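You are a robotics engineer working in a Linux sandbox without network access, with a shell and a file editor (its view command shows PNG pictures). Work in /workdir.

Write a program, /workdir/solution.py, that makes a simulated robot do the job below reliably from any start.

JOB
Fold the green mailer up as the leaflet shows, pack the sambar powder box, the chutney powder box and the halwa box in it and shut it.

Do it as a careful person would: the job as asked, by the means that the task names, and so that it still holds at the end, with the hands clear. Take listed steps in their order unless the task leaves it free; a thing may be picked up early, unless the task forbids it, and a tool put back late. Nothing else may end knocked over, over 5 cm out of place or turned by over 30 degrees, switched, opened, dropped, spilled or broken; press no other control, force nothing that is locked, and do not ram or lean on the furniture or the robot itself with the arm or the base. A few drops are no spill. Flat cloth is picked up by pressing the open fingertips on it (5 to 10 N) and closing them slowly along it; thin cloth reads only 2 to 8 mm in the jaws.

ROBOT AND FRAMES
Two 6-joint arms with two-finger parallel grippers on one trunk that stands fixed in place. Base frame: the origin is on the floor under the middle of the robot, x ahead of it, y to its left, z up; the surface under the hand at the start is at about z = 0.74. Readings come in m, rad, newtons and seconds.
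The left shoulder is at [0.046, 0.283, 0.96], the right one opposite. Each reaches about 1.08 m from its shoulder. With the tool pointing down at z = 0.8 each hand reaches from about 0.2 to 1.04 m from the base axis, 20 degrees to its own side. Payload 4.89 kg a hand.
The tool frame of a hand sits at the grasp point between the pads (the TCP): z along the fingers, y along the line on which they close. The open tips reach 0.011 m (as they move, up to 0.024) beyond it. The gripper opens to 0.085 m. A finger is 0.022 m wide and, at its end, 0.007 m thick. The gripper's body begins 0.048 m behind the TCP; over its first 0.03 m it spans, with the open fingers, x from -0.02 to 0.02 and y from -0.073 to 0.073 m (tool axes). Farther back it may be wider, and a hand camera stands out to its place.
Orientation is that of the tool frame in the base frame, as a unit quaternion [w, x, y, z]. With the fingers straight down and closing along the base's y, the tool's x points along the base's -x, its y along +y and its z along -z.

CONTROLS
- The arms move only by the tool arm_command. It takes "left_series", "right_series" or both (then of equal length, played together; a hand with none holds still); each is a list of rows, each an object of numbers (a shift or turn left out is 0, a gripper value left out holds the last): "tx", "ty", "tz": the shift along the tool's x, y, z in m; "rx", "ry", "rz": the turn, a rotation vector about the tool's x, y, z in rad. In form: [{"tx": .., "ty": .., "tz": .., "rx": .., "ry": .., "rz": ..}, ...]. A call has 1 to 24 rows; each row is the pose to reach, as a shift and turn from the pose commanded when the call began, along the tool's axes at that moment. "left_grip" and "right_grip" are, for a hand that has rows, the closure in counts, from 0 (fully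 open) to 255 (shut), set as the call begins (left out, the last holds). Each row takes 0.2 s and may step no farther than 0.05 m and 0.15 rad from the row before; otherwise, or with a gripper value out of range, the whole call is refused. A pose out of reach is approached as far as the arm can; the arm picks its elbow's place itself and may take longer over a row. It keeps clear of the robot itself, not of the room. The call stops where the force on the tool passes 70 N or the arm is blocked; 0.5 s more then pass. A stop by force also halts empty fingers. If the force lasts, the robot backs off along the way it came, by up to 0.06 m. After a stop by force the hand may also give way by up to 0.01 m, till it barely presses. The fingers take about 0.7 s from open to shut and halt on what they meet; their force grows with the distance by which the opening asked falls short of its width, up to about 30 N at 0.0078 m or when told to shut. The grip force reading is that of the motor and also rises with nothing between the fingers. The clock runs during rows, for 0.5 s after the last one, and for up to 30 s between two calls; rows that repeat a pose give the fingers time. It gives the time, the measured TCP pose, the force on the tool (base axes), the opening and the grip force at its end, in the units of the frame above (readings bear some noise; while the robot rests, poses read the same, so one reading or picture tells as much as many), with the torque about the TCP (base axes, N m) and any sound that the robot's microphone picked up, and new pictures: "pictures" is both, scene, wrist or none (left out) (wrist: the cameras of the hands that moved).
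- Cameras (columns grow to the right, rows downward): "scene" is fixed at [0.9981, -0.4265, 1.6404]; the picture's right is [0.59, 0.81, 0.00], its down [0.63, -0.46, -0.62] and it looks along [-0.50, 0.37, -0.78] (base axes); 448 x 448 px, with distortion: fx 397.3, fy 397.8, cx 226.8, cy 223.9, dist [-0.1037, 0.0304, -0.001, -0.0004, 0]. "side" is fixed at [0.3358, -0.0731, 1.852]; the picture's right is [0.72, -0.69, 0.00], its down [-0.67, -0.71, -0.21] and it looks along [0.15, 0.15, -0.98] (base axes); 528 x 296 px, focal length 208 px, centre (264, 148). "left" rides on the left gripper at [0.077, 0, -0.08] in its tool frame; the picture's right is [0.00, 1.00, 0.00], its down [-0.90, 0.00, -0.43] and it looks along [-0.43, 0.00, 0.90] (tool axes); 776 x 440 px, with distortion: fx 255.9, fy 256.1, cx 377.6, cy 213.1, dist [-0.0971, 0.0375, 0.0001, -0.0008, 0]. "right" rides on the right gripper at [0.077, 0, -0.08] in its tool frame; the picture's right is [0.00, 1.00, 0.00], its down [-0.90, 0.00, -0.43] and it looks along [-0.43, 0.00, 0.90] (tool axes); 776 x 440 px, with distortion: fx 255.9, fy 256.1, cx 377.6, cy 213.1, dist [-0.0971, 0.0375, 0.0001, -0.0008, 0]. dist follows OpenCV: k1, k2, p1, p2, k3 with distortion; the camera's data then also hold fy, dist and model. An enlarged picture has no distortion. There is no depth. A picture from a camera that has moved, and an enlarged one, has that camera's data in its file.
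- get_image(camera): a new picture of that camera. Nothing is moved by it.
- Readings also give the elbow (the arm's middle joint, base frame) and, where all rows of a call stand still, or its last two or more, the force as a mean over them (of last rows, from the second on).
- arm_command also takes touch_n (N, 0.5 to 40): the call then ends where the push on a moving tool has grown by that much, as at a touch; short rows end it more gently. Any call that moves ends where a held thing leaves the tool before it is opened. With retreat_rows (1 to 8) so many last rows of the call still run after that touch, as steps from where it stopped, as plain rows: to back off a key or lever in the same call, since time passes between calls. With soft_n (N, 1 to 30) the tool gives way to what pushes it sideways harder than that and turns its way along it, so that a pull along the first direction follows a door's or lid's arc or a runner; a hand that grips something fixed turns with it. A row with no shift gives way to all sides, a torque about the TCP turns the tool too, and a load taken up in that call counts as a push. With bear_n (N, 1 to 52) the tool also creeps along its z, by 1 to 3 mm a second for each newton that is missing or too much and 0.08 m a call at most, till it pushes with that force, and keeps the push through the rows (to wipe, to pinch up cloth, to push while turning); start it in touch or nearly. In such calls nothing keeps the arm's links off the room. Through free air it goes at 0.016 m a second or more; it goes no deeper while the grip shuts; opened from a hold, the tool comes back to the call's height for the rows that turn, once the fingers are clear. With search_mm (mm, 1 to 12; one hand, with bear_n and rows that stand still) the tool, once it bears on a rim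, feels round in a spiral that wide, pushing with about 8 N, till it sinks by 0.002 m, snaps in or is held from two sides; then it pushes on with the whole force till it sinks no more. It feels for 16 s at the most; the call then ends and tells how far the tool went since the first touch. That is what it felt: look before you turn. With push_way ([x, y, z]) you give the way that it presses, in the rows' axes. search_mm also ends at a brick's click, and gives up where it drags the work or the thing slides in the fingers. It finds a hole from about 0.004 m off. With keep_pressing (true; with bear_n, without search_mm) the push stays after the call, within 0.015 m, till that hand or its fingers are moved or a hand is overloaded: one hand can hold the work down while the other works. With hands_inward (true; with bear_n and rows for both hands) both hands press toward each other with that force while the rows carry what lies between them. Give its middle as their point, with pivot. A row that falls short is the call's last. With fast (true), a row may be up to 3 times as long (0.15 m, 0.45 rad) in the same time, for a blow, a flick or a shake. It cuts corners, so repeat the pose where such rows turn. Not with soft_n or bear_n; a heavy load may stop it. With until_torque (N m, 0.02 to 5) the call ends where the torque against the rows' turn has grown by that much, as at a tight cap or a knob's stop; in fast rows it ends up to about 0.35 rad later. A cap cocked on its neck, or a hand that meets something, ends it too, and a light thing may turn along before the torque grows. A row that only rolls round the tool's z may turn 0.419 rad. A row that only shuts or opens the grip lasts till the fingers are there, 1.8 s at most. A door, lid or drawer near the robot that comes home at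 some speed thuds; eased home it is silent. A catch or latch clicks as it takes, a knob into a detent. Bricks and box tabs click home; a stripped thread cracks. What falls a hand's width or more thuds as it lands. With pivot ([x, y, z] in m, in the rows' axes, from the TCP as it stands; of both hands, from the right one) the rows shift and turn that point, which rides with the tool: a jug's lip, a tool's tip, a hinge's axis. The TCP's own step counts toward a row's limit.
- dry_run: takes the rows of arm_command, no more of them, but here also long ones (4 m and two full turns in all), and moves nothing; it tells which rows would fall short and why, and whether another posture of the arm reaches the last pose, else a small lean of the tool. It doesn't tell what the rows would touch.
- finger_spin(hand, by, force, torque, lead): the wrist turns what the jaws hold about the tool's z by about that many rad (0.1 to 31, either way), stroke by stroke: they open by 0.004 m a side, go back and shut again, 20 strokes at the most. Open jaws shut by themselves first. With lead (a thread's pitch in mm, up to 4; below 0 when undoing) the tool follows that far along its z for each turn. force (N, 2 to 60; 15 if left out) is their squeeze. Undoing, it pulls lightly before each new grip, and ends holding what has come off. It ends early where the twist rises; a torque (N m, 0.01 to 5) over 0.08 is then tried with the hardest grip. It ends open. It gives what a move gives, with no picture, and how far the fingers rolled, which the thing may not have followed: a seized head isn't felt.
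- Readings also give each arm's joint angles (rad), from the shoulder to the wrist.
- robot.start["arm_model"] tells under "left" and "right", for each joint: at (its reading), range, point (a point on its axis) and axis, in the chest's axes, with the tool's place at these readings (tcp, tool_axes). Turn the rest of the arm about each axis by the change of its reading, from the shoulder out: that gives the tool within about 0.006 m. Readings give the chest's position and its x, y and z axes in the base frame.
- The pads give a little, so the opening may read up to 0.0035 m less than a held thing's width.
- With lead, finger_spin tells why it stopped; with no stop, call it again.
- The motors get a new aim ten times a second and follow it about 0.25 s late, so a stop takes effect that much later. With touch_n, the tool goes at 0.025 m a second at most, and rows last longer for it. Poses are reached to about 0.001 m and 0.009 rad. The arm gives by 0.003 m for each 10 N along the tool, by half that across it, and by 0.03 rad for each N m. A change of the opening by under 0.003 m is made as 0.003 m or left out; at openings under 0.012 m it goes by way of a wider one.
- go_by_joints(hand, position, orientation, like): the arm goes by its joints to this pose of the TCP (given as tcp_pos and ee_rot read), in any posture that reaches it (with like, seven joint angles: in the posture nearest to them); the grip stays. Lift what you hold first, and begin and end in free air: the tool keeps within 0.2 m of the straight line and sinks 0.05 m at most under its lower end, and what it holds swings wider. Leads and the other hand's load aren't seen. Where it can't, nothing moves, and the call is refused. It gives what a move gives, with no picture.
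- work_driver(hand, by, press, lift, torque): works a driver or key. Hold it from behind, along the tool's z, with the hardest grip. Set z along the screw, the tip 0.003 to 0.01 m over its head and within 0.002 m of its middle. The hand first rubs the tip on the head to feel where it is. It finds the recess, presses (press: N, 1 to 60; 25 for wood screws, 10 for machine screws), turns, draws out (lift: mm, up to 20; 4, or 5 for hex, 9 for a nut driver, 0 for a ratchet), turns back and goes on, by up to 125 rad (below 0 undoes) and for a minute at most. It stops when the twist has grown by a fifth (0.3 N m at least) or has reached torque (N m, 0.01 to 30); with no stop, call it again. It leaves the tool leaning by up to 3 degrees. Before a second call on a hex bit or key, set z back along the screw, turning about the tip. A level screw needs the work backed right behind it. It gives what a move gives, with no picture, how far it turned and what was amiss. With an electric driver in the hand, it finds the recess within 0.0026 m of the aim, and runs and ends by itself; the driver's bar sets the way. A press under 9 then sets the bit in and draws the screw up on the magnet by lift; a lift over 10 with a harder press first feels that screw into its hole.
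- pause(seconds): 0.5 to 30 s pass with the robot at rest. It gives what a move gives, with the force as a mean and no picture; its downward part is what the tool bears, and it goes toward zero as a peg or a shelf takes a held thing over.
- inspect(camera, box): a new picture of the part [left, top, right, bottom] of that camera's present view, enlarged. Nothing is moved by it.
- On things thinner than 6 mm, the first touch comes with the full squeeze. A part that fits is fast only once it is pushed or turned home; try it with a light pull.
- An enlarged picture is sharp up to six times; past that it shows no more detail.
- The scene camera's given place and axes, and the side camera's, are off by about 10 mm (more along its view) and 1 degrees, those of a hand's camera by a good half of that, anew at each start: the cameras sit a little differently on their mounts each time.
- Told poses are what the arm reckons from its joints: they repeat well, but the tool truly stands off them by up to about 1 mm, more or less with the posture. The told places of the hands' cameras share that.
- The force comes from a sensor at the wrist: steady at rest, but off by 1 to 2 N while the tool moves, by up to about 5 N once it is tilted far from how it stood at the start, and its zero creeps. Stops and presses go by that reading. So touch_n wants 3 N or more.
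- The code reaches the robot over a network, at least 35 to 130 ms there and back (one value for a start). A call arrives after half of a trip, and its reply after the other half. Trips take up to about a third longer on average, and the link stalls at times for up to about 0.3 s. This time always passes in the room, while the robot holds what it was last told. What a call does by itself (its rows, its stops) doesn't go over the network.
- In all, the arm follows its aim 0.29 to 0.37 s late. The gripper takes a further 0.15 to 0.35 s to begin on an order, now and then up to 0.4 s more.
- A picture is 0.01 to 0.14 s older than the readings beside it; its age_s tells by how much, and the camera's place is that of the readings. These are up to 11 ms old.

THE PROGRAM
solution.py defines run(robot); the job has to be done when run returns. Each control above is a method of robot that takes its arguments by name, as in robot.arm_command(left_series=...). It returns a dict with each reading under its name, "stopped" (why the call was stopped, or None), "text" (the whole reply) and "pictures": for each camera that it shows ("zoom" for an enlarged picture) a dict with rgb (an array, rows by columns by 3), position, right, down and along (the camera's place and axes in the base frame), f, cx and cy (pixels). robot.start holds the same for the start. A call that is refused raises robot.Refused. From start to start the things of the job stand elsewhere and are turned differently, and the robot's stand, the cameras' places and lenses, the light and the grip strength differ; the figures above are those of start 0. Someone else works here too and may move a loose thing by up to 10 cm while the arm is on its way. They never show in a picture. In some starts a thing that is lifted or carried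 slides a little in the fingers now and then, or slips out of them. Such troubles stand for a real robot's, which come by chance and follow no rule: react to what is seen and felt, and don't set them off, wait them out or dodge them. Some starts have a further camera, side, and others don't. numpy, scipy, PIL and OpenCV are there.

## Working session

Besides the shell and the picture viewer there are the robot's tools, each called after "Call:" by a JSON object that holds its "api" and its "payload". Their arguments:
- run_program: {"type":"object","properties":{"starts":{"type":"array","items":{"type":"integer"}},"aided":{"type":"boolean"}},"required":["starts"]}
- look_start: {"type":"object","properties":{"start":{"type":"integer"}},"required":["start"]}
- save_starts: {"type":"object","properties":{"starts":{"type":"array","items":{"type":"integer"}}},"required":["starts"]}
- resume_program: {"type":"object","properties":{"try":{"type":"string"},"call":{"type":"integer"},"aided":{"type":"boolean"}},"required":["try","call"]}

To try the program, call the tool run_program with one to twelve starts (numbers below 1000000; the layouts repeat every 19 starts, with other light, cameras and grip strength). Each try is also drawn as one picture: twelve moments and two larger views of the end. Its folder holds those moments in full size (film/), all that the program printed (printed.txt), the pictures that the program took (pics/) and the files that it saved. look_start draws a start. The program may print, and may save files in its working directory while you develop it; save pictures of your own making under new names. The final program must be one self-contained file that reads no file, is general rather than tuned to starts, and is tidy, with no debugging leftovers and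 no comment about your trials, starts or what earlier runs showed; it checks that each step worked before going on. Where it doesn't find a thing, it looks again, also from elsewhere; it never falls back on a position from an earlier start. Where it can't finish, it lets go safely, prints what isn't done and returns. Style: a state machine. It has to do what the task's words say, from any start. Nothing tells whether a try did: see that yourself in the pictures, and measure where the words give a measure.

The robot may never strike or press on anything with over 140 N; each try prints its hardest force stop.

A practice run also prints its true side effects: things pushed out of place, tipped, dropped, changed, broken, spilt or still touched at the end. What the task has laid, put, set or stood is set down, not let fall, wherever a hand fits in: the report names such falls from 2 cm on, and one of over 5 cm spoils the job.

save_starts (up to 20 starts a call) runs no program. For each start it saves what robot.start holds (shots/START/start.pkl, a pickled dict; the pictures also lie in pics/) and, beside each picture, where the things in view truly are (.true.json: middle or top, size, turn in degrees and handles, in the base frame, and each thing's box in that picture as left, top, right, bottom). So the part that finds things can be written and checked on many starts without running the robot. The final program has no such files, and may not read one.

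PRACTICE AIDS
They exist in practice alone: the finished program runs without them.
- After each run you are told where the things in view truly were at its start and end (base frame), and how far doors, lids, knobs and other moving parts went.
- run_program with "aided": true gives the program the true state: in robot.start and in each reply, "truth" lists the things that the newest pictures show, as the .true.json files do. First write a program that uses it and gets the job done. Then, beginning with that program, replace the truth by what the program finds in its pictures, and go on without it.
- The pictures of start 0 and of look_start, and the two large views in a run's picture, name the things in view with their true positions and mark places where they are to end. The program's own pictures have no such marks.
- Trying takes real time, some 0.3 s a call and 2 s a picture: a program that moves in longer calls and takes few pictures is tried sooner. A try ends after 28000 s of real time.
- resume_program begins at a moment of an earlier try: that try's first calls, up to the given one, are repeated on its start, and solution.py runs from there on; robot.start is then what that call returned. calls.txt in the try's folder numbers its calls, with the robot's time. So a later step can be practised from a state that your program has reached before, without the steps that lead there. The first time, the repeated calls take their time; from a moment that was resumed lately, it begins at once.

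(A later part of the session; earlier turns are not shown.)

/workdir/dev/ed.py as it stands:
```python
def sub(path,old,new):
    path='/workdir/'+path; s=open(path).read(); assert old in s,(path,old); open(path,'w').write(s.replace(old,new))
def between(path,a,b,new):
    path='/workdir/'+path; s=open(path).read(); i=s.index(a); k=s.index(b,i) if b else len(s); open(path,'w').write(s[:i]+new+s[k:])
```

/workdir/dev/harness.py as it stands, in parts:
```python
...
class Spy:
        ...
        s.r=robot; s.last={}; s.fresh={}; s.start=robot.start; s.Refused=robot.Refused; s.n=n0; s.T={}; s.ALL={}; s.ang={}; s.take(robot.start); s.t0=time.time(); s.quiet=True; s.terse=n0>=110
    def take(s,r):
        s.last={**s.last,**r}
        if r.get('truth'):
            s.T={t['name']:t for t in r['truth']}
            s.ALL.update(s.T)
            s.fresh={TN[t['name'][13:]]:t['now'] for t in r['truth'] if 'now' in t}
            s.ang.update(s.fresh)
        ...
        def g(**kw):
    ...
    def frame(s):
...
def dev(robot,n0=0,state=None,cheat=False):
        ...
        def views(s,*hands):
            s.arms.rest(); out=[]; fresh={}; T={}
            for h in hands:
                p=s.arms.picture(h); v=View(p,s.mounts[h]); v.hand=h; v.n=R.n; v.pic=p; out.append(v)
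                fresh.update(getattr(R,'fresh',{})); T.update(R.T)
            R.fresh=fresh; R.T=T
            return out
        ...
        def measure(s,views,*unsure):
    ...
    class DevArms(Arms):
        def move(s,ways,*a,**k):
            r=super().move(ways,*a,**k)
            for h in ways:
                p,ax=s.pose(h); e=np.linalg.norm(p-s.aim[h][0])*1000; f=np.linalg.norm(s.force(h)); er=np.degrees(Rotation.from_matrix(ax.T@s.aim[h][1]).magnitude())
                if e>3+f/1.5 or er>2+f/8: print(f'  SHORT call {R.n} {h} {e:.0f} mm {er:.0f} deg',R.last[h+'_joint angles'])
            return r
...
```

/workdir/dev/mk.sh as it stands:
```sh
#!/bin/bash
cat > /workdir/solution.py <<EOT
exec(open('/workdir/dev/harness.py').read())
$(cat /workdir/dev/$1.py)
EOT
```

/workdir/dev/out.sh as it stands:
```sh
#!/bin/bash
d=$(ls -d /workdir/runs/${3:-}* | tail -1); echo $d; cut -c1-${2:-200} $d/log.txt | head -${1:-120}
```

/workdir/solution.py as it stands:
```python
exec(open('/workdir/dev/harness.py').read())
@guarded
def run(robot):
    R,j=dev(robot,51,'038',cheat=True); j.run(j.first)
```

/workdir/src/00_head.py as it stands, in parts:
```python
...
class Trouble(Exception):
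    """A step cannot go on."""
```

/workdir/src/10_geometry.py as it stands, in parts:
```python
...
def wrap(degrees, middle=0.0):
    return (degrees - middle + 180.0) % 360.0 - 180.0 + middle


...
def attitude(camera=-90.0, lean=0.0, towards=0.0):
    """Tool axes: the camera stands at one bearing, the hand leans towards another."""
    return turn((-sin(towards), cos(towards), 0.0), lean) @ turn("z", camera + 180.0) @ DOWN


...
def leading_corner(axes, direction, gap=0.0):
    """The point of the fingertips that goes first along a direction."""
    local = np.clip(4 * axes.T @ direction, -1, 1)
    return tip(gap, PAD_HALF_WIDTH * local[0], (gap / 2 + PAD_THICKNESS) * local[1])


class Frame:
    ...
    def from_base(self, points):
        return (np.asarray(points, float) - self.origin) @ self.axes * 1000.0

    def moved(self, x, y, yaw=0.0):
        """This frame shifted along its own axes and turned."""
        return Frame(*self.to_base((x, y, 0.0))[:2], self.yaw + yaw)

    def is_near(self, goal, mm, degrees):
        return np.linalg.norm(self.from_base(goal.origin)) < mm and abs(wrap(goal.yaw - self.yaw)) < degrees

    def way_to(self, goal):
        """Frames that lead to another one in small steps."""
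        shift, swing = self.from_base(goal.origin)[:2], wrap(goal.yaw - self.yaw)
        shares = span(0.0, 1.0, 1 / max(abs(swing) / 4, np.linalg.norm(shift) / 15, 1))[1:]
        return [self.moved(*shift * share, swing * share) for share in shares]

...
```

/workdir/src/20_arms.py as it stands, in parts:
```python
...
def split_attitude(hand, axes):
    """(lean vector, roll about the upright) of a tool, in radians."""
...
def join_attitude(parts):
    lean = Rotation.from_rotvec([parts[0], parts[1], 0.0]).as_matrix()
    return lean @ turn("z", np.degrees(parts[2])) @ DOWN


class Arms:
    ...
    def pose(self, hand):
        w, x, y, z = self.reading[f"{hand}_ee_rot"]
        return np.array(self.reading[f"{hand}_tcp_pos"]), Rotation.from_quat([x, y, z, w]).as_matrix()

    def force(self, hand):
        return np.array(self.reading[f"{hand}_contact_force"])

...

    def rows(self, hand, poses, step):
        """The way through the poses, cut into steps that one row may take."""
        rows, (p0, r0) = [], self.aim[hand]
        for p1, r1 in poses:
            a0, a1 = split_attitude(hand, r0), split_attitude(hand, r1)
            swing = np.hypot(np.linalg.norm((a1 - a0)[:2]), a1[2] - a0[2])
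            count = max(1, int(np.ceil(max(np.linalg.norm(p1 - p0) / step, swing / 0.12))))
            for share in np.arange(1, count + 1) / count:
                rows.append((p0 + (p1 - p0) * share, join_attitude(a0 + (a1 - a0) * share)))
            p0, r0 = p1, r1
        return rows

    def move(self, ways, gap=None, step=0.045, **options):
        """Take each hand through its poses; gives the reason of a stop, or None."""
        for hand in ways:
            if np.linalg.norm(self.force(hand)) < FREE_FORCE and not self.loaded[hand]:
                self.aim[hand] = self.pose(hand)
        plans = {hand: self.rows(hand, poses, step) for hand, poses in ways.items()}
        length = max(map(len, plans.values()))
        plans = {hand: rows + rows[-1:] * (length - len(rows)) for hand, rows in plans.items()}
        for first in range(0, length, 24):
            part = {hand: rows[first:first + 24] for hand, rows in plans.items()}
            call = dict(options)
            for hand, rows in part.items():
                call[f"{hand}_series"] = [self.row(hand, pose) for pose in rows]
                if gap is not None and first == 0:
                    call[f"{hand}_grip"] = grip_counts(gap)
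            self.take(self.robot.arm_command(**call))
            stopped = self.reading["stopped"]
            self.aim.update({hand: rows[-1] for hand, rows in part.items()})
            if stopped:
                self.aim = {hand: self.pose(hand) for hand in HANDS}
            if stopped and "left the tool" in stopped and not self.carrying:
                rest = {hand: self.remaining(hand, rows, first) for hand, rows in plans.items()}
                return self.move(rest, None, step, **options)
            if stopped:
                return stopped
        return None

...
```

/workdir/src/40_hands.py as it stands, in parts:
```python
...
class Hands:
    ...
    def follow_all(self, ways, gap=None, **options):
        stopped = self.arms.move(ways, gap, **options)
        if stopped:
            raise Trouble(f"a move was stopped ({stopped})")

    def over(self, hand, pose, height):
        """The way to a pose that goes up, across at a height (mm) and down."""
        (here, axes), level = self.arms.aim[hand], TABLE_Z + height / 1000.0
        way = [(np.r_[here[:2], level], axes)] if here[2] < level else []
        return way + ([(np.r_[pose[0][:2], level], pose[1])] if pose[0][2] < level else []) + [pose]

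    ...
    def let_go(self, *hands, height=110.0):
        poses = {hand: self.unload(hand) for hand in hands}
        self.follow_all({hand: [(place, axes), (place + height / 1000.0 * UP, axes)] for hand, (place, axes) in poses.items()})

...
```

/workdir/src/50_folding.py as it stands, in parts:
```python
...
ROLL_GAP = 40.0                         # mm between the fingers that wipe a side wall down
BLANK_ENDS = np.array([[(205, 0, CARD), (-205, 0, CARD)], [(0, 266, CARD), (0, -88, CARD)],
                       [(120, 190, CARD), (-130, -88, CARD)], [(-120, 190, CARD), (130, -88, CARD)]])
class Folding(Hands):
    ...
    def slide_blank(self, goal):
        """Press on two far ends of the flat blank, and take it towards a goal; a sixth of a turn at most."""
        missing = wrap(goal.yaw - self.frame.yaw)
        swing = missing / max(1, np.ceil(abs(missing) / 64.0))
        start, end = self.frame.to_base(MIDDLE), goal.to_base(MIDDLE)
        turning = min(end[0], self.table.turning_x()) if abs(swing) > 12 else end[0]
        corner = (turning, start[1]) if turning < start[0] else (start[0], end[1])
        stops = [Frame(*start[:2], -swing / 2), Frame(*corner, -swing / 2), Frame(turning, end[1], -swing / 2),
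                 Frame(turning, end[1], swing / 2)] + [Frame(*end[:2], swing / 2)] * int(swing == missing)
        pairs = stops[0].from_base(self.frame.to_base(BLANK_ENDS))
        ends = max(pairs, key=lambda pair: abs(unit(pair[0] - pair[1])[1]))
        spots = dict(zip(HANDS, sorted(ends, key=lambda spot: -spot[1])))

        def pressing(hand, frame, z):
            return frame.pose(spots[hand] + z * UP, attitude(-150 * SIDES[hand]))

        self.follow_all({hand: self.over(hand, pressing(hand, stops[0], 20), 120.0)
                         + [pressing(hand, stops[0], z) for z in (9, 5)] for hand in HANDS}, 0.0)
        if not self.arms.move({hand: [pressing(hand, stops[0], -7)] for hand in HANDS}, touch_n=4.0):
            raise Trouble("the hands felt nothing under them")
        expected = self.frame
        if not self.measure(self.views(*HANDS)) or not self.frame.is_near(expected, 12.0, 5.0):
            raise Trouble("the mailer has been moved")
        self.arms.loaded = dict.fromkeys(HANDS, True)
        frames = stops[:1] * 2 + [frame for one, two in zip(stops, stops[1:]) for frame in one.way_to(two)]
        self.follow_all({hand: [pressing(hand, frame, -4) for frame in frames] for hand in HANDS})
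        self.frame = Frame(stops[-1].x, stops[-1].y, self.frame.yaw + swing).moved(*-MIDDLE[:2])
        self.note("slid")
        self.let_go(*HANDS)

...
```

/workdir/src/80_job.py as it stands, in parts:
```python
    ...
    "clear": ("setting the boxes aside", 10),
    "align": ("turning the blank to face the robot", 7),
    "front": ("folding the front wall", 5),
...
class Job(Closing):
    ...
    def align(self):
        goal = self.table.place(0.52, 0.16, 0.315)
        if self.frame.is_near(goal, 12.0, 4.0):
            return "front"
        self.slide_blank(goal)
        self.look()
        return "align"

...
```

View /workdir/runs/040_start18/film.png

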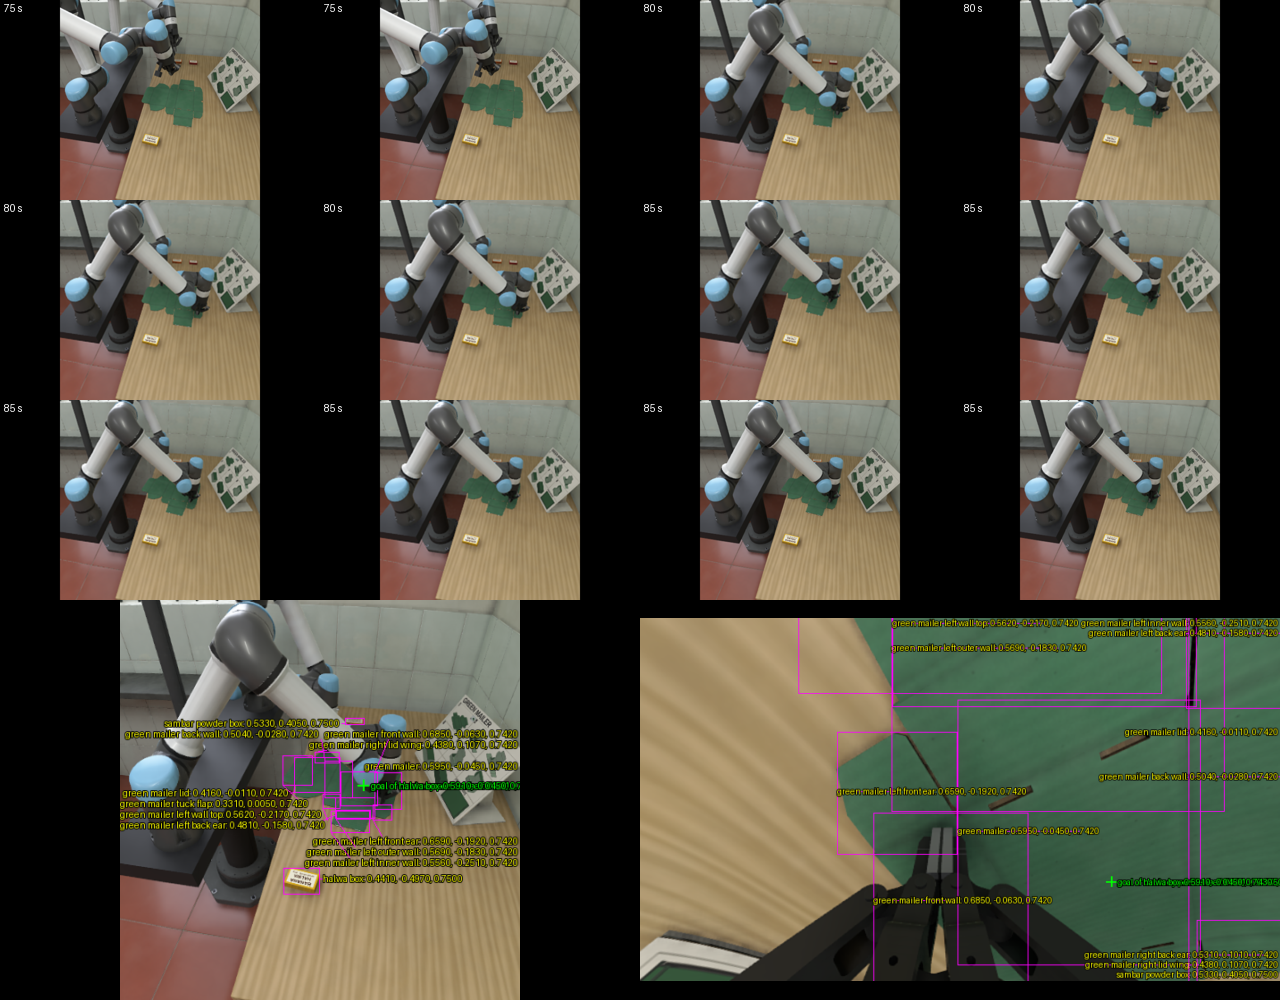

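```bash
cd /workdir && cat runs/040_start18/calls.txt | tail -8 | cut -c1-900; cat runs/040_start18/printed.txt | tail -20 | cut -c1-400
```

```text
50 75.0 s get_image
51 75.1 s get_image
52 78.9 s arm_command
53 80.1 s arm_command
54 81.2 s pause
55 81.2 s get_image
56 81.3 s get_image
57 85.4 s arm_command
```

```bash
cd /workdir && rm -f solution.py && python - <<'E'
exec(open('dev/ed.py').read())
sub('src/50_folding.py','''        self.follow_all({hand: [pressing(hand, frame, -4) for frame in frames] for hand in HANDS})
''','''        self.follow_all({hand: [pressing(hand, frame, -4) for frame in frames] for hand in HANDS}, step=0.006)
''')
sub('src/20_arms.py','''        plans = {hand: self.rows(hand, poses, step) for hand, poses in ways.items()}
        length = max(map(len, plans.values()))
        plans = {hand: rows + rows[-1:] * (length - len(rows)) for hand, rows in plans.items()}
''','''        plans = self.plan(ways, step)
        length = len(plans[hand])
''')
between('src/20_arms.py','    def rows(self, hand, poses, step):','    def move(','''    def plan(self, ways, step):
        """The ways through the poses, cut into steps that one row may take; the hands keep in step."""
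        plans, last = {hand: [] for hand in ways}, dict(self.aim)
        for index in range(max(map(len, ways.values()))):
            legs, count = {}, 1
            for hand, poses in ways.items():
                (p0, r0), (p1, r1) = last[hand], poses[min(index, len(poses) - 1)]
                a0, a1 = split_attitude(hand, r0), split_attitude(hand, r1)
                swing = np.hypot(np.linalg.norm((a1 - a0)[:2]), a1[2] - a0[2])
                count = max(count, int(np.ceil(max(np.linalg.norm(p1 - p0) / step, swing / 0.12))))
                legs[hand], last[hand] = (p0, p1, a0, a1), (p1, r1)
            for hand, (p0, p1, a0, a1) in legs.items():
                plans[hand] += [(p0 + (p1 - p0) * share, join_attitude(a0 + (a1 - a0) * share))
                                for share in np.arange(1, count + 1) / count]
        return plans

''')
E
cat dev/ed.py; cat > dev/t4.py <<'E'
@guarded
def run(robot):
    R,j=dev(robot,51,'038',cheat=True)
    take=j.arms.take
    def t(r):
        take(r)
        if j.arms.loaded['left']:
            f=R.frame(); print(R.n,f'{f.x:.3f} {f.y:.3f} {f.yaw:.1f}',*[f"{h[0]} {f.from_base(j.arms.pose(h)[0])-[0,0,24]} F{j.arms.force(h)}" for h in HANDS])
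    j.arms.take=t
    j.stop=('front',)
    j.run(j.first)
E
sed -i 's/^    def take(s,r):$/    def take(s,r):/' dev/harness.py; dev/mk.sh t4; sed -n 50,95p src/20_arms.py
```

```text
def sub(path,old,new):
    path='/workdir/'+path; s=open(path).read(); assert old in s,(path,old); open(path,'w').write(s.replace(old,new))
def between(path,a,b,new):
    path='/workdir/'+path; s=open(path).read(); i=s.index(a); k=s.index(b,i) if b else len(s); open(path,'w').write(s[:i]+new+s[k:])
    def rest(self, seconds=0.5):
        self.take(self.robot.pause(seconds=seconds))

    def plan(self, ways, step):
        """The ways through the poses, cut into steps that one row may take; the hands keep in step."""
        plans, last = {hand: [] for hand in ways}, dict(self.aim)
        for index in range(max(map(len, ways.values()))):
            legs, count = {}, 1
            for hand, poses in ways.items():
                (p0, r0), (p1, r1) = last[hand], poses[min(index, len(poses) - 1)]
                a0, a1 = split_attitude(hand, r0), split_attitude(hand, r1)
                swing = np.hypot(np.linalg.norm((a1 - a0)[:2]), a1[2] - a0[2])
                count = max(count, int(np.ceil(max(np.linalg.norm(p1 - p0) / step, swing / 0.12))))
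                legs[hand], last[hand] = (p0, p1, a0, a1), (p1, r1)
            for hand, (p0, p1, a0, a1) in legs.items():
                plans[hand] += [(p0 + (p1 - p0) * share, join_attitude(a0 + (a1 - a0) * share))
                                for share in np.arange(1, count + 1) / count]
        return plans

    def move(self, ways, gap=None, step=0.045, **options):
        """Take each hand through its poses; gives the reason of a stop, or None."""
        for hand in ways:
            if np.linalg.norm(self.force(hand)) < FREE_FORCE and not self.loaded[hand]:
                self.aim[hand] = self.pose(hand)
        plans = self.plan(ways, step)
        length = len(plans[hand])
        for first in range(0, length, 24):
            part = {hand: rows[first:first + 24] for hand, rows in plans.items()}
            call = dict(options)
            for hand, rows in part.items():
                call[f"{hand}_series"] = [self.row(hand, pose) for pose in rows]
                if gap is not None and first == 0:
                    call[f"{hand}_grip"] = grip_counts(gap)
            self.take(self.robot.arm_command(**call))
            stopped = self.reading["stopped"]
            self.aim.update({hand: rows[-1] for hand, rows in part.items()})
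            if stopped:
                self.aim = {hand: self.pose(hand) for hand in HANDS}
            if stopped and "left the tool" in stopped and not self.carrying:
                rest = {hand: self.remaining(hand, rows, first) for hand, rows in plans.items()}
                return self.move(rest, None, step, **options)
            if stopped:
                return stopped
        return None

    def remaining(self, hand, rows, first):
```

Call:
{"api": "resume_program", "payload": {"try": "runs/038_start18", "call": 51, "aided": true}}

```text
start 18: the program ran to its end; ended at 219 s after 62 calls; force stops 0; side effects: none; picture: runs/041_start18/film.png
truly, at the start (base frame, m): green mailer middle [0.619, -0.131, 0.741], turned 87.0 degrees; sambar powder box middle [0.484, 0.258, 0.75], turned -33.0 degrees; green mailer inside top [0.615, -0.13, 0.743], turned 87.0 degrees; chutney powder box middle [0.691, 0.187, 0.75], turned -113.0 degrees; halwa box middle [0.441, -0.497, 0.75], turned 173.0 degrees; green mailer left wall top middle [0.61, -0.305, 0.741], turned to 0.0 degrees (shut 90.0, open 0.0); green mailer left inner wall middle [0.608, -0.339, 0.741], turned to 0.0 degrees (shut 90.0, open 0.0); green mailer left back ear middle [0.521, -0.257, 0.741], turned to 0.0 degrees (shut 90.0, open 0.0); green mailer left outer wall middle [0.612, -0.27, 0.741], turned to -0.0 degrees (shut 90.0, open 0.0); green mailer left lid wing middle [0.43, -0.24, 0.741], turned to 0.0 degrees (shut 90.0, open 0.0); green mailer left front ear middle [0.703, -0.267, 0.741], turned to -0.0 degrees (shut 90.0, open 0.0); green mailer right inner wall middle [0.631, 0.078, 0.741], turned to 0.0 degrees (shut 90.0, open 0.0); green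 mailer back wall middle [0.527, -0.125, 0.741], turned to -0.0 degrees (shut 90.0, open 0.0); green mailer right wall top middle [0.629, 0.044, 0.741], turned to 0.0 degrees (shut 90.0, open 0.0); green mailer lid middle [0.437, -0.12, 0.741], turned to -0.0 degrees (shut 90.0, open 0.0); green mailer right back ear middle [0.536, 0.006, 0.741], turned to 0.0 degrees (shut 90.0, open 0.0)
truly, at the end (base frame, m): green mailer middle [0.494, -0.006, 0.742], turned -86.0 degrees; sambar powder box middle [0.533, 0.405, 0.75], turned 0.0 degrees; green mailer inside top [0.498, -0.006, 0.743], turned -86.0 degrees; chutney powder box middle [0.689, 0.405, 0.75], turned 0.0 degrees; halwa box middle [0.441, -0.497, 0.75], turned 173.0 degrees; green mailer left outer wall middle [0.485, 0.134, 0.742], turned to 0.0 degrees (shut 90.0, open 0.0); green mailer right outer wall middle [0.503, -0.146, 0.742], turned to 0.0 degrees (shut 90.0, open 0.0); green mailer left wall top middle [0.483, 0.168, 0.742], turned to -0.2 degrees (shut 90.0, open 0.0); green mailer right wall top middle [0.505, -0.181, 0.742], turned to -0.2 degrees (shut 90.0, open 0.0); green mailer right front ear middle [0.412, -0.143, 0.742], turned to 0.0 degrees (shut 90.0, open 0.0); green mailer left inner wall middle [0.481, 0.203, 0.741], turned to 0.2 degrees (shut 90.0, open 0.0); green mailer left front ear middle [0.395, 0.12, 0.742], turned to 0.1 degrees (shut 90.0, open 0.0); green mailer right inner wall middle [0.507, -0.215, 0.742], turned to 0.2 degrees (shut 90.0, open 0.0); green mailer left back ear middle [0.576, 0.131, 0.742], turned to 0.2 degrees (shut 90.0, open 0.0); green mailer right back ear middle [0.593, -0.132, 0.742], turned to 0.1 degrees (shut 90.0, open 0.0);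 green mailer front wall middle [0.402, -0.012, 0.742], turned to 0.0 degrees (shut 90.0, open 0.0)
truly, parts that move: green mailer left wall top turns from 90 (shut) to 0 (open) degrees: 0 at the start, -0.2 to 0.3 on the way, -0.2 at the end; green mailer left inner wall turns from 90 (shut) to 0 (open) degrees: 0 at the start, 0 to 0.3 on the way, 0.2 at the end; green mailer left back ear turns from 90 (shut) to 0 (open) degrees: 0 at the start, 0 to 0.2 on the way, 0.2 at the end; green mailer left outer wall turns from 90 (shut) to 0 (open) degrees: -0 at the start, -0 to -0 on the way, 0 at the end; green mailer left lid wing turns from 90 (shut) to 0 (open) degrees: 0 at the start, 0 to 0.2 on the way, 0.1 at the end; green mailer left front ear turns from 90 (shut) to 0 (open) degrees: -0 at the start, -0 to 0.2 on the way, 0.1 at the end; green mailer right inner wall turns from 90 (shut) to 0 (open) degrees: 0 at the start, 0 to 0.3 on the way, 0.2 at the end; green mailer back wall turns from 90 (shut) to 0 (open) degrees: -0 at the start, -0 to -0 on the way, -0 at the end
```

```bash
cd /workdir && dev/out.sh 80 220
```

```text
/workdir/runs/041_start18
== align at call 51, 75 s
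[56] look2  q0.80 0.619 -0.134 87 err[ 3.7 -0.5] 0.2 
57 0.604 -0.073 86.6 l [135.7 200.3   2.8] F[ 0.3 -3.3  6.4] r [-113.7  -79.1    3.7] F[ 0.1 -4.3 10.3]
58 0.601 -0.042 72.4 l [148.7 201.3   2.7] F[-3.4 -2.4  8. ] r [-111.6  -67.     3.6] F[3.3 2.8 9.7]
59 0.582 -0.065 44.9 l [153.3 198.3   2.1] F[-3.2  0.7  6.6] r [-124.1  -52.5    3.4] F[ 4.9 -0.6 10.9]
60 0.572 -0.070 35.6 l [155.1 196.4   2.3] F[-2.3  0.2  5.6] r [-127.8  -48.7    3.4] F[ 4.3 -1.6 10.6]
[60] slid | L[-1.9  1.3  5.6] R[ 3.1 -3.4 10.6] | d[ -8.3 -24.4] 7.7 t0 | 
[65] look2  q0.94 0.571 -0.071 36 err[1.5 0.3] -0.1 
== align at call 65, 106 s
[70] look2  q0.52 0.571 -0.073 35 err[2.5 2.2] -0.0 
71 0.567 -0.055 23.7 l [ 29.8 272.5   2.7] F[-5.4 -3.  11.5] r [-15.2 -78.1   3.6] F[3.4 2.2 9.6]
72 0.547 -0.058 2.5 l [ 66.6 264.    2.8] F[-5.5  2.1 10.5] r [-40.  -73.5   3.6] F[ 4.2 -1.6 10.9]
73 0.539 -0.057 -6.3 l [ 76.3 259.7   2.8] F[-4.9  2.7 10. ] r [-47.6 -72.1   3.3] F[ 4.2 -2.2 11.1]
[73] slid | L[-5.6  0.2 10. ] R[ 4.7 -0.  11.1] | d[20.7 -3.3] 21.0 t0 | 
[78] look2  q0.93 0.538 -0.058 -6 err[0.6 1.2] -0.0 
== align at call 78, 138 s
[83] look2  q0.74 0.538 -0.059 -6 err[0.5 2.3] -0.1 
84 0.525 -0.046 -27.6 l [-117.1  195.3    2.6] F[-4.4 -1.9  8.9] r [120.1 -92.4   3.4] F[ 4.2  1.6 10.3]
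85 0.514 -0.040 -44.2 l [-115.8  197.9    2.9] F[-5.1 -0.2  9.4] r [115.7 -95.7   3.4] F[ 5.4  0.7 10.4]
[85] slid | L[-3.2 -3.9  9.4] R[ 3.1  4.5 10.4] | d[9.3 0.6] 4.1 t0 | 
[90] look2  q0.94 0.514 -0.041 -44 err[-0.7  1.1] -0.1 
== align at call 90, 171 s
[95] look2  q0.60 0.513 -0.043 -44 err[-1.4  2.5] -0.1 
96 0.502 -0.030 -61.9 l [-216.3   29.3    2.4] F[-6.1 -2.5 13.5] r [191.5 -22.3   3.4] F[4.3 0.6 9.2]
97 0.491 -0.017 -79.0 l [-217.2   46.2    2.5] F[-6.1 -0.7 13.2] r [185.7 -29.5   3.2] F[ 3.6 -1.6  7.7]
[97] slid | L[ 0.7 -6.1 13.2] R[1.6 3.6 7.7] | d[17.3 -4. ] 11.0 t0 | 
[102] look2  q0.96 0.491 -0.018 -79 err[-0.8  0.6] 0.1 
== align at call 102, 198 s
[107] look2  q0.47 0.489 -0.020 -79 err[-2.4  2.1] 0.1 
108 0.494 -0.006 -86.4 l [-210.8   13.7    2.9] F[-5.6 -0.6 10.3] r [198.8  -9.9   3.4] F[ 3.4 -1.1  7.5]
[108] slid | L[ 0.6 -5.6 10.3] R[1.1 3.4 7.5] | d[ 6.1 -1. ] 3.6 t0 | 
[113] look2  q0.97 0.493 -0.007 -86 err[-1.2  0.7] 0.0 
== align at call 113, 218 s
== front at call 113, 218 s
EXIT
```

```bash
cd /workdir && cat > dev/t5.py <<'E'
@guarded
def run(robot):
    R,j=dev(robot,113,'041',cheat=True)
    sw=25
    for gap,depth,step,lean in ((0,-4,.006,0),(0,-1.5,.006,0),(0,-9,.006,0),(0,-4,.003,0),(0,-4,.010,0),(60,-4,.006,0),(0,-4,.006,15),(0,-4,.006,-15),(0,-1.5,.010,0)):
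        R.get_image(camera='scene'); f=R.frame(); j.frame=f
        def P(h,fr,z):
            s=SIDES[h]; ax=attitude(-60*s-0,lean,-90*s*np.sign(sw)) if False else attitude(90-150*s,lean,-90*s*np.sign(sw))
            return fr.pose((s*205,0,3+z),ax,leading_corner(ax,-UP,gap))
        j.follow_all({h:j.over(h,P(h,f,20),60.)+[P(h,f,z) for z in (9,5)] for h in HANDS},float(gap))
        j.arms.move({h:[P(h,f,-7)] for h in HANDS},touch_n=3.0)
        j.arms.loaded=dict.fromkeys(HANDS,True)
        st=j.arms.move({h:[P(h,x,depth) for x in [f,f]+f.way_to(f.moved(0,0,sw))] for h in HANDS},step=step)
        F=[j.arms.force(h) for h in HANDS]
        j.let_go(*HANDS,height=30)
        R.get_image(camera='scene'); g=R.frame()
        print(gap,depth,step,lean,'turned',round(wrap(g.yaw-f.yaw)/sw,2),f.from_base(g.origin)[:2],F,st)
        sw=-sw
E
dev/mk.sh t5
```

```text
(no output)
```

Call:
{"api": "resume_program", "payload": {"try": "runs/041_start18", "call": 113, "aided": true}}

```text
start 18: the program ran to its end; ended at 312 s after 55 calls; force stops 0; side effects: none; picture: runs/042_start18/film.png
truly, at the start (base frame, m): green mailer middle [0.619, -0.131, 0.741], turned 87.0 degrees; sambar powder box middle [0.484, 0.258, 0.75], turned -33.0 degrees; green mailer inside top [0.615, -0.13, 0.743], turned 87.0 degrees; chutney powder box middle [0.691, 0.187, 0.75], turned -113.0 degrees; halwa box middle [0.441, -0.497, 0.75], turned 173.0 degrees; green mailer left wall top middle [0.61, -0.305, 0.741], turned to 0.0 degrees (shut 90.0, open 0.0); green mailer left inner wall middle [0.608, -0.339, 0.741], turned to 0.0 degrees (shut 90.0, open 0.0); green mailer left back ear middle [0.521, -0.257, 0.741], turned to 0.0 degrees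 (shut 90.0, open 0.0); green mailer left outer wall middle [0.612, -0.27, 0.741], turned to -0.0 degrees (shut 90.0, open 0.0); green mailer left lid wing middle [0.43, -0.24, 0.741], turned to 0.0 degrees (shut 90.0, open 0.0); green mailer left front ear middle [0.703, -0.267, 0.741], turned to -0.0 degrees (shut 90.0, open 0.0); green mailer right inner wall middle [0.631, 0.078, 0.741], turned to 0.0 degrees (shut 90.0, open 0.0); green mailer back wall middle [0.527, -0.125, 0.741], turned to -0.0 degrees (shut 90.0, open 0.0); green mailer right wall top middle [0.629, 0.044, 0.741], turned to 0.0 degrees (shut 90.0, open 0.0); green mailer lid middle [0.437, -0.12, 0.741], turned to -0.0 degrees (shut 90.0, open 0.0); green mailer right back ear middle [0.536, 0.006, 0.741], turned to 0.0 degrees (shut 90.0, open 0.0)
truly, at the end (base frame, m): green mailer middle [0.537, -0.013, 0.742], turned -70.0 degrees; green mailer inside top [0.541, -0.012, 0.743], turned -70.0 degrees; chutney powder box middle [0.689, 0.405, 0.75], turned 0.0 degrees; halwa box middle [0.441, -0.497, 0.75], turned 173.0 degrees; green mailer right inner wall middle [0.609, -0.21, 0.742], turned to 0.2 degrees (shut 90.0, open 0.0); green mailer right wall top middle [0.597, -0.177, 0.742], turned to -0.2 degrees (shut 90.0, open 0.0); green mailer left inner wall middle [0.466, 0.183, 0.742], turned to 0.1 degrees (shut 90.0, open 0.0); green mailer left wall top middle [0.477, 0.151, 0.742], turned to -0.1 degrees (shut 90.0, open 0.0); green mailer right outer wall middle [0.585, -0.145, 0.742], turned to 0.0 degrees (shut 90.0, open 0.0); green mailer left outer wall middle [0.489, 0.118, 0.742], turned to 0.0 degrees (shut 90.0, open 0.0); green mailer left front ear middle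 [0.407, 0.08, 0.742], turned to 0.1 degrees (shut 90.0, open 0.0); green mailer right back ear middle [0.668, -0.106, 0.742], turned to 0.1 degrees (shut 90.0, open 0.0); green mailer right front ear middle [0.497, -0.168, 0.742], turned to 0.1 degrees (shut 90.0, open 0.0); green mailer left back ear middle [0.577, 0.142, 0.742], turned to 0.1 degrees (shut 90.0, open 0.0); green mailer right lid wing middle [0.751, -0.063, 0.742], turned to 0.2 degrees (shut 90.0, open 0.0); green mailer front wall middle [0.451, -0.045, 0.742], turned to 0.1 degrees (shut 90.0, open 0.0)
truly, parts that move: green mailer left wall top turns from 90 (shut) to 0 (open) degrees: 0 at the start, -0.4 to 0.3 on the way, -0.1 at the end; green mailer left inner wall turns from 90 (shut) to 0 (open) degrees: 0 at the start, 0 to 0.4 on the way, 0.1 at the end; green mailer left back ear turns from 90 (shut) to 0 (open) degrees: 0 at the start, 0 to 0.2 on the way, 0.1 at the end; green mailer left outer wall turns from 90 (shut) to 0 (open) degrees: -0 at the start, -0 to -0 on the way, 0 at the end; green mailer left lid wing turns from 90 (shut) to 0 (open) degrees: 0 at the start, 0 to 0.2 on the way, 0.1 at the end; green mailer left front ear turns from 90 (shut) to 0 (open) degrees: -0 at the start, -0 to 0.2 on the way, 0.1 at the end; green mailer right inner wall turns from 90 (shut) to 0 (open) degrees: 0 at the start, 0 to 0.6 on the way, 0.2 at the end; green mailer back wall turns from 90 (shut) to 0 (open) degrees: -0 at the start, -0 to -0 on the way, -0 at the end
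```

```bash
cd /workdir && dev/out.sh 80 220
```

```text
/workdir/runs/042_start18
0 -4 0.006 0 turned 0.69 [-1.8  9.6] [array([4.4, 0.9, 9.1]), array([-5.7, -2.1, 14.3])] None
0 -1.5 0.006 0 turned 0.58 [-1.1 -6.6] [array([-2.1, -0.1,  4.1]), array([ 2.4, -0.2,  5.5])] None
0 -9 0.006 0 turned 0.7 [-1.   8.7] [array([ 6.7,  6.8, 22.9]), array([-6.9, -4.3, 23.4])] None
0 -4 0.003 0 turned 0.7 [3.6 3.1] [array([-6.2, -0.4, 13.3]), array([ 4.7,  0.9, 10.3])] None
0 -4 0.01 0 turned 0.68 [-1.7  9. ] [array([3.7, 1.7, 9.1]), array([-5.4, -3.7, 14.6])] None
60 -4 0.006 0 turned 0.69 [12.6 -2.8] [array([-4.6,  0.6,  9.7]), array([4.2, 1.3, 8.2])] None
0 -4 0.006 15 turned 0.65 [-0.5  8.7] [array([3.6, 0.5, 9.6]), array([-6.4, -2. , 14.5])] None
0 -4 0.006 -15 turned 0.63 [ 1.9 -0.6] [array([-5.2, -1. , 10.4]), array([ 5. ,  0.6, 11.1])] None
0 -1.5 0.01 0 turned 0.53 [-1.4  7.8] [array([1.6, 1. , 2.8]), array([-2.3, -1.8,  6.5])] None
```

```bash
cd /workdir && rm -f solution.py && python - <<'E'
exec(open('dev/ed.py').read())
sub('src/50_folding.py','''take it towards a goal; a sixth of a turn at most."""
        missing = wrap(goal.yaw - self.frame.yaw)
        swing = missing / max(1, np.ceil(abs(missing) / 64.0))
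''','''take it one stroke towards a goal."""
        missing = wrap(goal.yaw - self.frame.yaw) / TAKEN_ALONG
        swing = missing / max(1, np.ceil(abs(missing) / 56.0))
''')
sub('src/50_folding.py','''        expected = self.frame
        if not self.measure(self.views(*HANDS)) or not self.frame.is_near(expected, 12.0, 5.0):
            raise Trouble("the mailer has been moved")
        self.arms.loaded = dict.fromkeys(HANDS, True)
''','''        self.arms.loaded = dict.fromkeys(HANDS, True)
''')
sub('src/50_folding.py','self.frame.yaw + swing).moved','self.frame.yaw + TAKEN_ALONG * swing).moved')
sub('src/50_folding.py','BLANK_ENDS = ','TAKEN_ALONG = 0.75                      # share of the pressing fingertips\' turn that the flat blank follows\nBLANK_ENDS = ')
sub('src/80_job.py','''        if self.frame.is_near(goal, 12.0, 4.0):
            return "front"''','''        if self.frame.is_near(goal, 16.0, 5.0):
            return "front"''')
sub('src/80_job.py','face the robot", 7)','face the robot", 12)')
E
cat > dev/t4.py <<'E'
@guarded
def run(robot):
    R,j=dev(robot,113,'041',cheat=True); j.run(j.first)
E
dev/mk.sh t4
```

```text
(no output)
```

Call:
{"api": "resume_program", "payload": {"try": "runs/041_start18", "call": 113, "aided": true}}

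```text
start 18: the program ran to its end; ended at 824 s after 320 calls; force stops 0; side effects: none; picture: runs/043_start18/film.png
truly, at the start (base frame, m): green mailer middle [0.619, -0.131, 0.741], turned 87.0 degrees; sambar powder box middle [0.484, 0.258, 0.75], turned -33.0 degrees; green mailer inside top [0.615, -0.13, 0.743], turned 87.0 degrees; chutney powder box middle [0.691, 0.187, 0.75], turned -113.0 degrees; halwa box middle [0.441, -0.497, 0.75], turned 173.0 degrees; green mailer left wall top middle [0.61, -0.305, 0.741], turned to 0.0 degrees (shut 90.0, open 0.0); green mailer left inner wall middle [0.608, -0.339, 0.741], turned to 0.0 degrees (shut 90.0, open 0.0); green mailer left back ear middle [0.521, -0.257, 0.741], turned to 0.0 degrees (shut 90.0, open 0.0); green mailer left outer wall middle [0.612, -0.27, 0.741], turned to -0.0 degrees (shut 90.0, open 0.0); green mailer left lid wing middle [0.43, -0.24, 0.741], turned to 0.0 degrees (shut 90.0, open 0.0); green mailer left front ear middle [0.703, -0.267, 0.741], turned to -0.0 degrees (shut 90.0, open 0.0); green mailer right inner wall middle [0.631, 0.078, 0.741], turned to 0.0 degrees (shut 90.0, open 0.0); green mailer back wall middle [0.527, -0.125, 0.741], turned to -0.0 degrees (shut 90.0, open 0.0); green mailer right wall top middle [0.629, 0.044, 0.741], turned to 0.0 degrees (shut 90.0, open 0.0); green mailer lid middle [0.437, -0.12, 0.741], turned to -0.0 degrees (shut 90.0, open 0.0); green mailer right back ear middle [0.536, 0.006, 0.741], turned to 0.0 degrees (shut 90.0, open 0.0)
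truly, at the end (base frame, m): green mailer middle [0.46, 0.002, 0.741], turned -90.0 degrees; green mailer inside top [0.464, 0.002, 0.743], turned -90.0 degrees; halwa box middle [0.466, 0.002, 0.753], turned 180.0 degrees; green mailer right wall top middle [0.46, -0.103, 0.805], turned to 81.0 degrees (shut 90.0, open 0.0); green mailer left wall top middle [0.46, 0.107, 0.804], turned to 92.1 degrees (shut 90.0, open 0.0); green mailer right lid wing middle [0.461, -0.093, 0.779], turned to 94.5 degrees (shut 90.0, open 0.0); green mailer left lid wing middle [0.461, 0.096, 0.779], turned to 96.8 degrees (shut 90.0, open 0.0); green mailer right inner wall middle [0.46, -0.099, 0.775], turned to 98.3 degrees (shut 90.0, open 0.0); green mailer right outer wall middle [0.46, -0.106, 0.773], turned to 89.6 degrees (shut 90.0, open 0.0); green mailer right front ear middle [0.426, -0.103, 0.772], turned to 89.5 degrees (shut 90.0, open 0.0); green mailer left outer wall middle [0.46, 0.111, 0.773], turned to 89.6 degrees (shut 90.0, open 0.0); green mailer left inner wall middle [0.46, 0.103, 0.773], turned to 87.2 degrees (shut 90.0, open 0.0); green mailer left front ear middle [0.426, 0.107, 0.772], turned to 89.5 degrees (shut 90.0, open 0.0); green mailer lid middle [0.461, 0.002, 0.802], turned to 91.3 degrees (shut 90.0, open 0.0); green mailer right back ear middle [0.493, -0.103, 0.771], turned to 89.6 degrees (shut 90.0, open 0.0); green mailer left back ear middle [0.493, 0.107, 0.771], turned to 89.5 degrees (shut 90.0, open 0.0)
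truly, parts that move: green mailer left wall top turns from 90 (shut) to 0 (open) degrees: 0 at the start, -0.2 to 99.5 on the way, 92.1 at the end; green mailer left inner wall turns from 90 (shut) to 0 (open) degrees: 0 at the start, 0 to 108.8 on the way, 87.2 at the end; green mailer left back ear turns from 90 (shut) to 0 (open) degrees: 0 at the start, -22.5 to 150.7 on the way, 89.5 at the end; green mailer left outer wall turns from 90 (shut) to 0 (open) degrees: -0 at the start, -0.1 to 90.3 on the way, 89.6 at the end; green mailer left lid wing turns from 90 (shut) to 0 (open) degrees: 0 at the start, 0 to 164.7 on the way, 96.8 at the end; green mailer left front ear turns from 90 (shut) to 0 (open) degrees: -0 at the start, -26.1 to 151.5 on the way, 89.5 at the end; green mailer right inner wall turns from 90 (shut) to 0 (open) degrees: 0 at the start, 0 to 119 on the way, 98.3 at the end; green mailer back wall turns from 90 (shut) to 0 (open) degrees: -0 at the start, -0.1 to 145.8 on the way, 90.9 at the end
```

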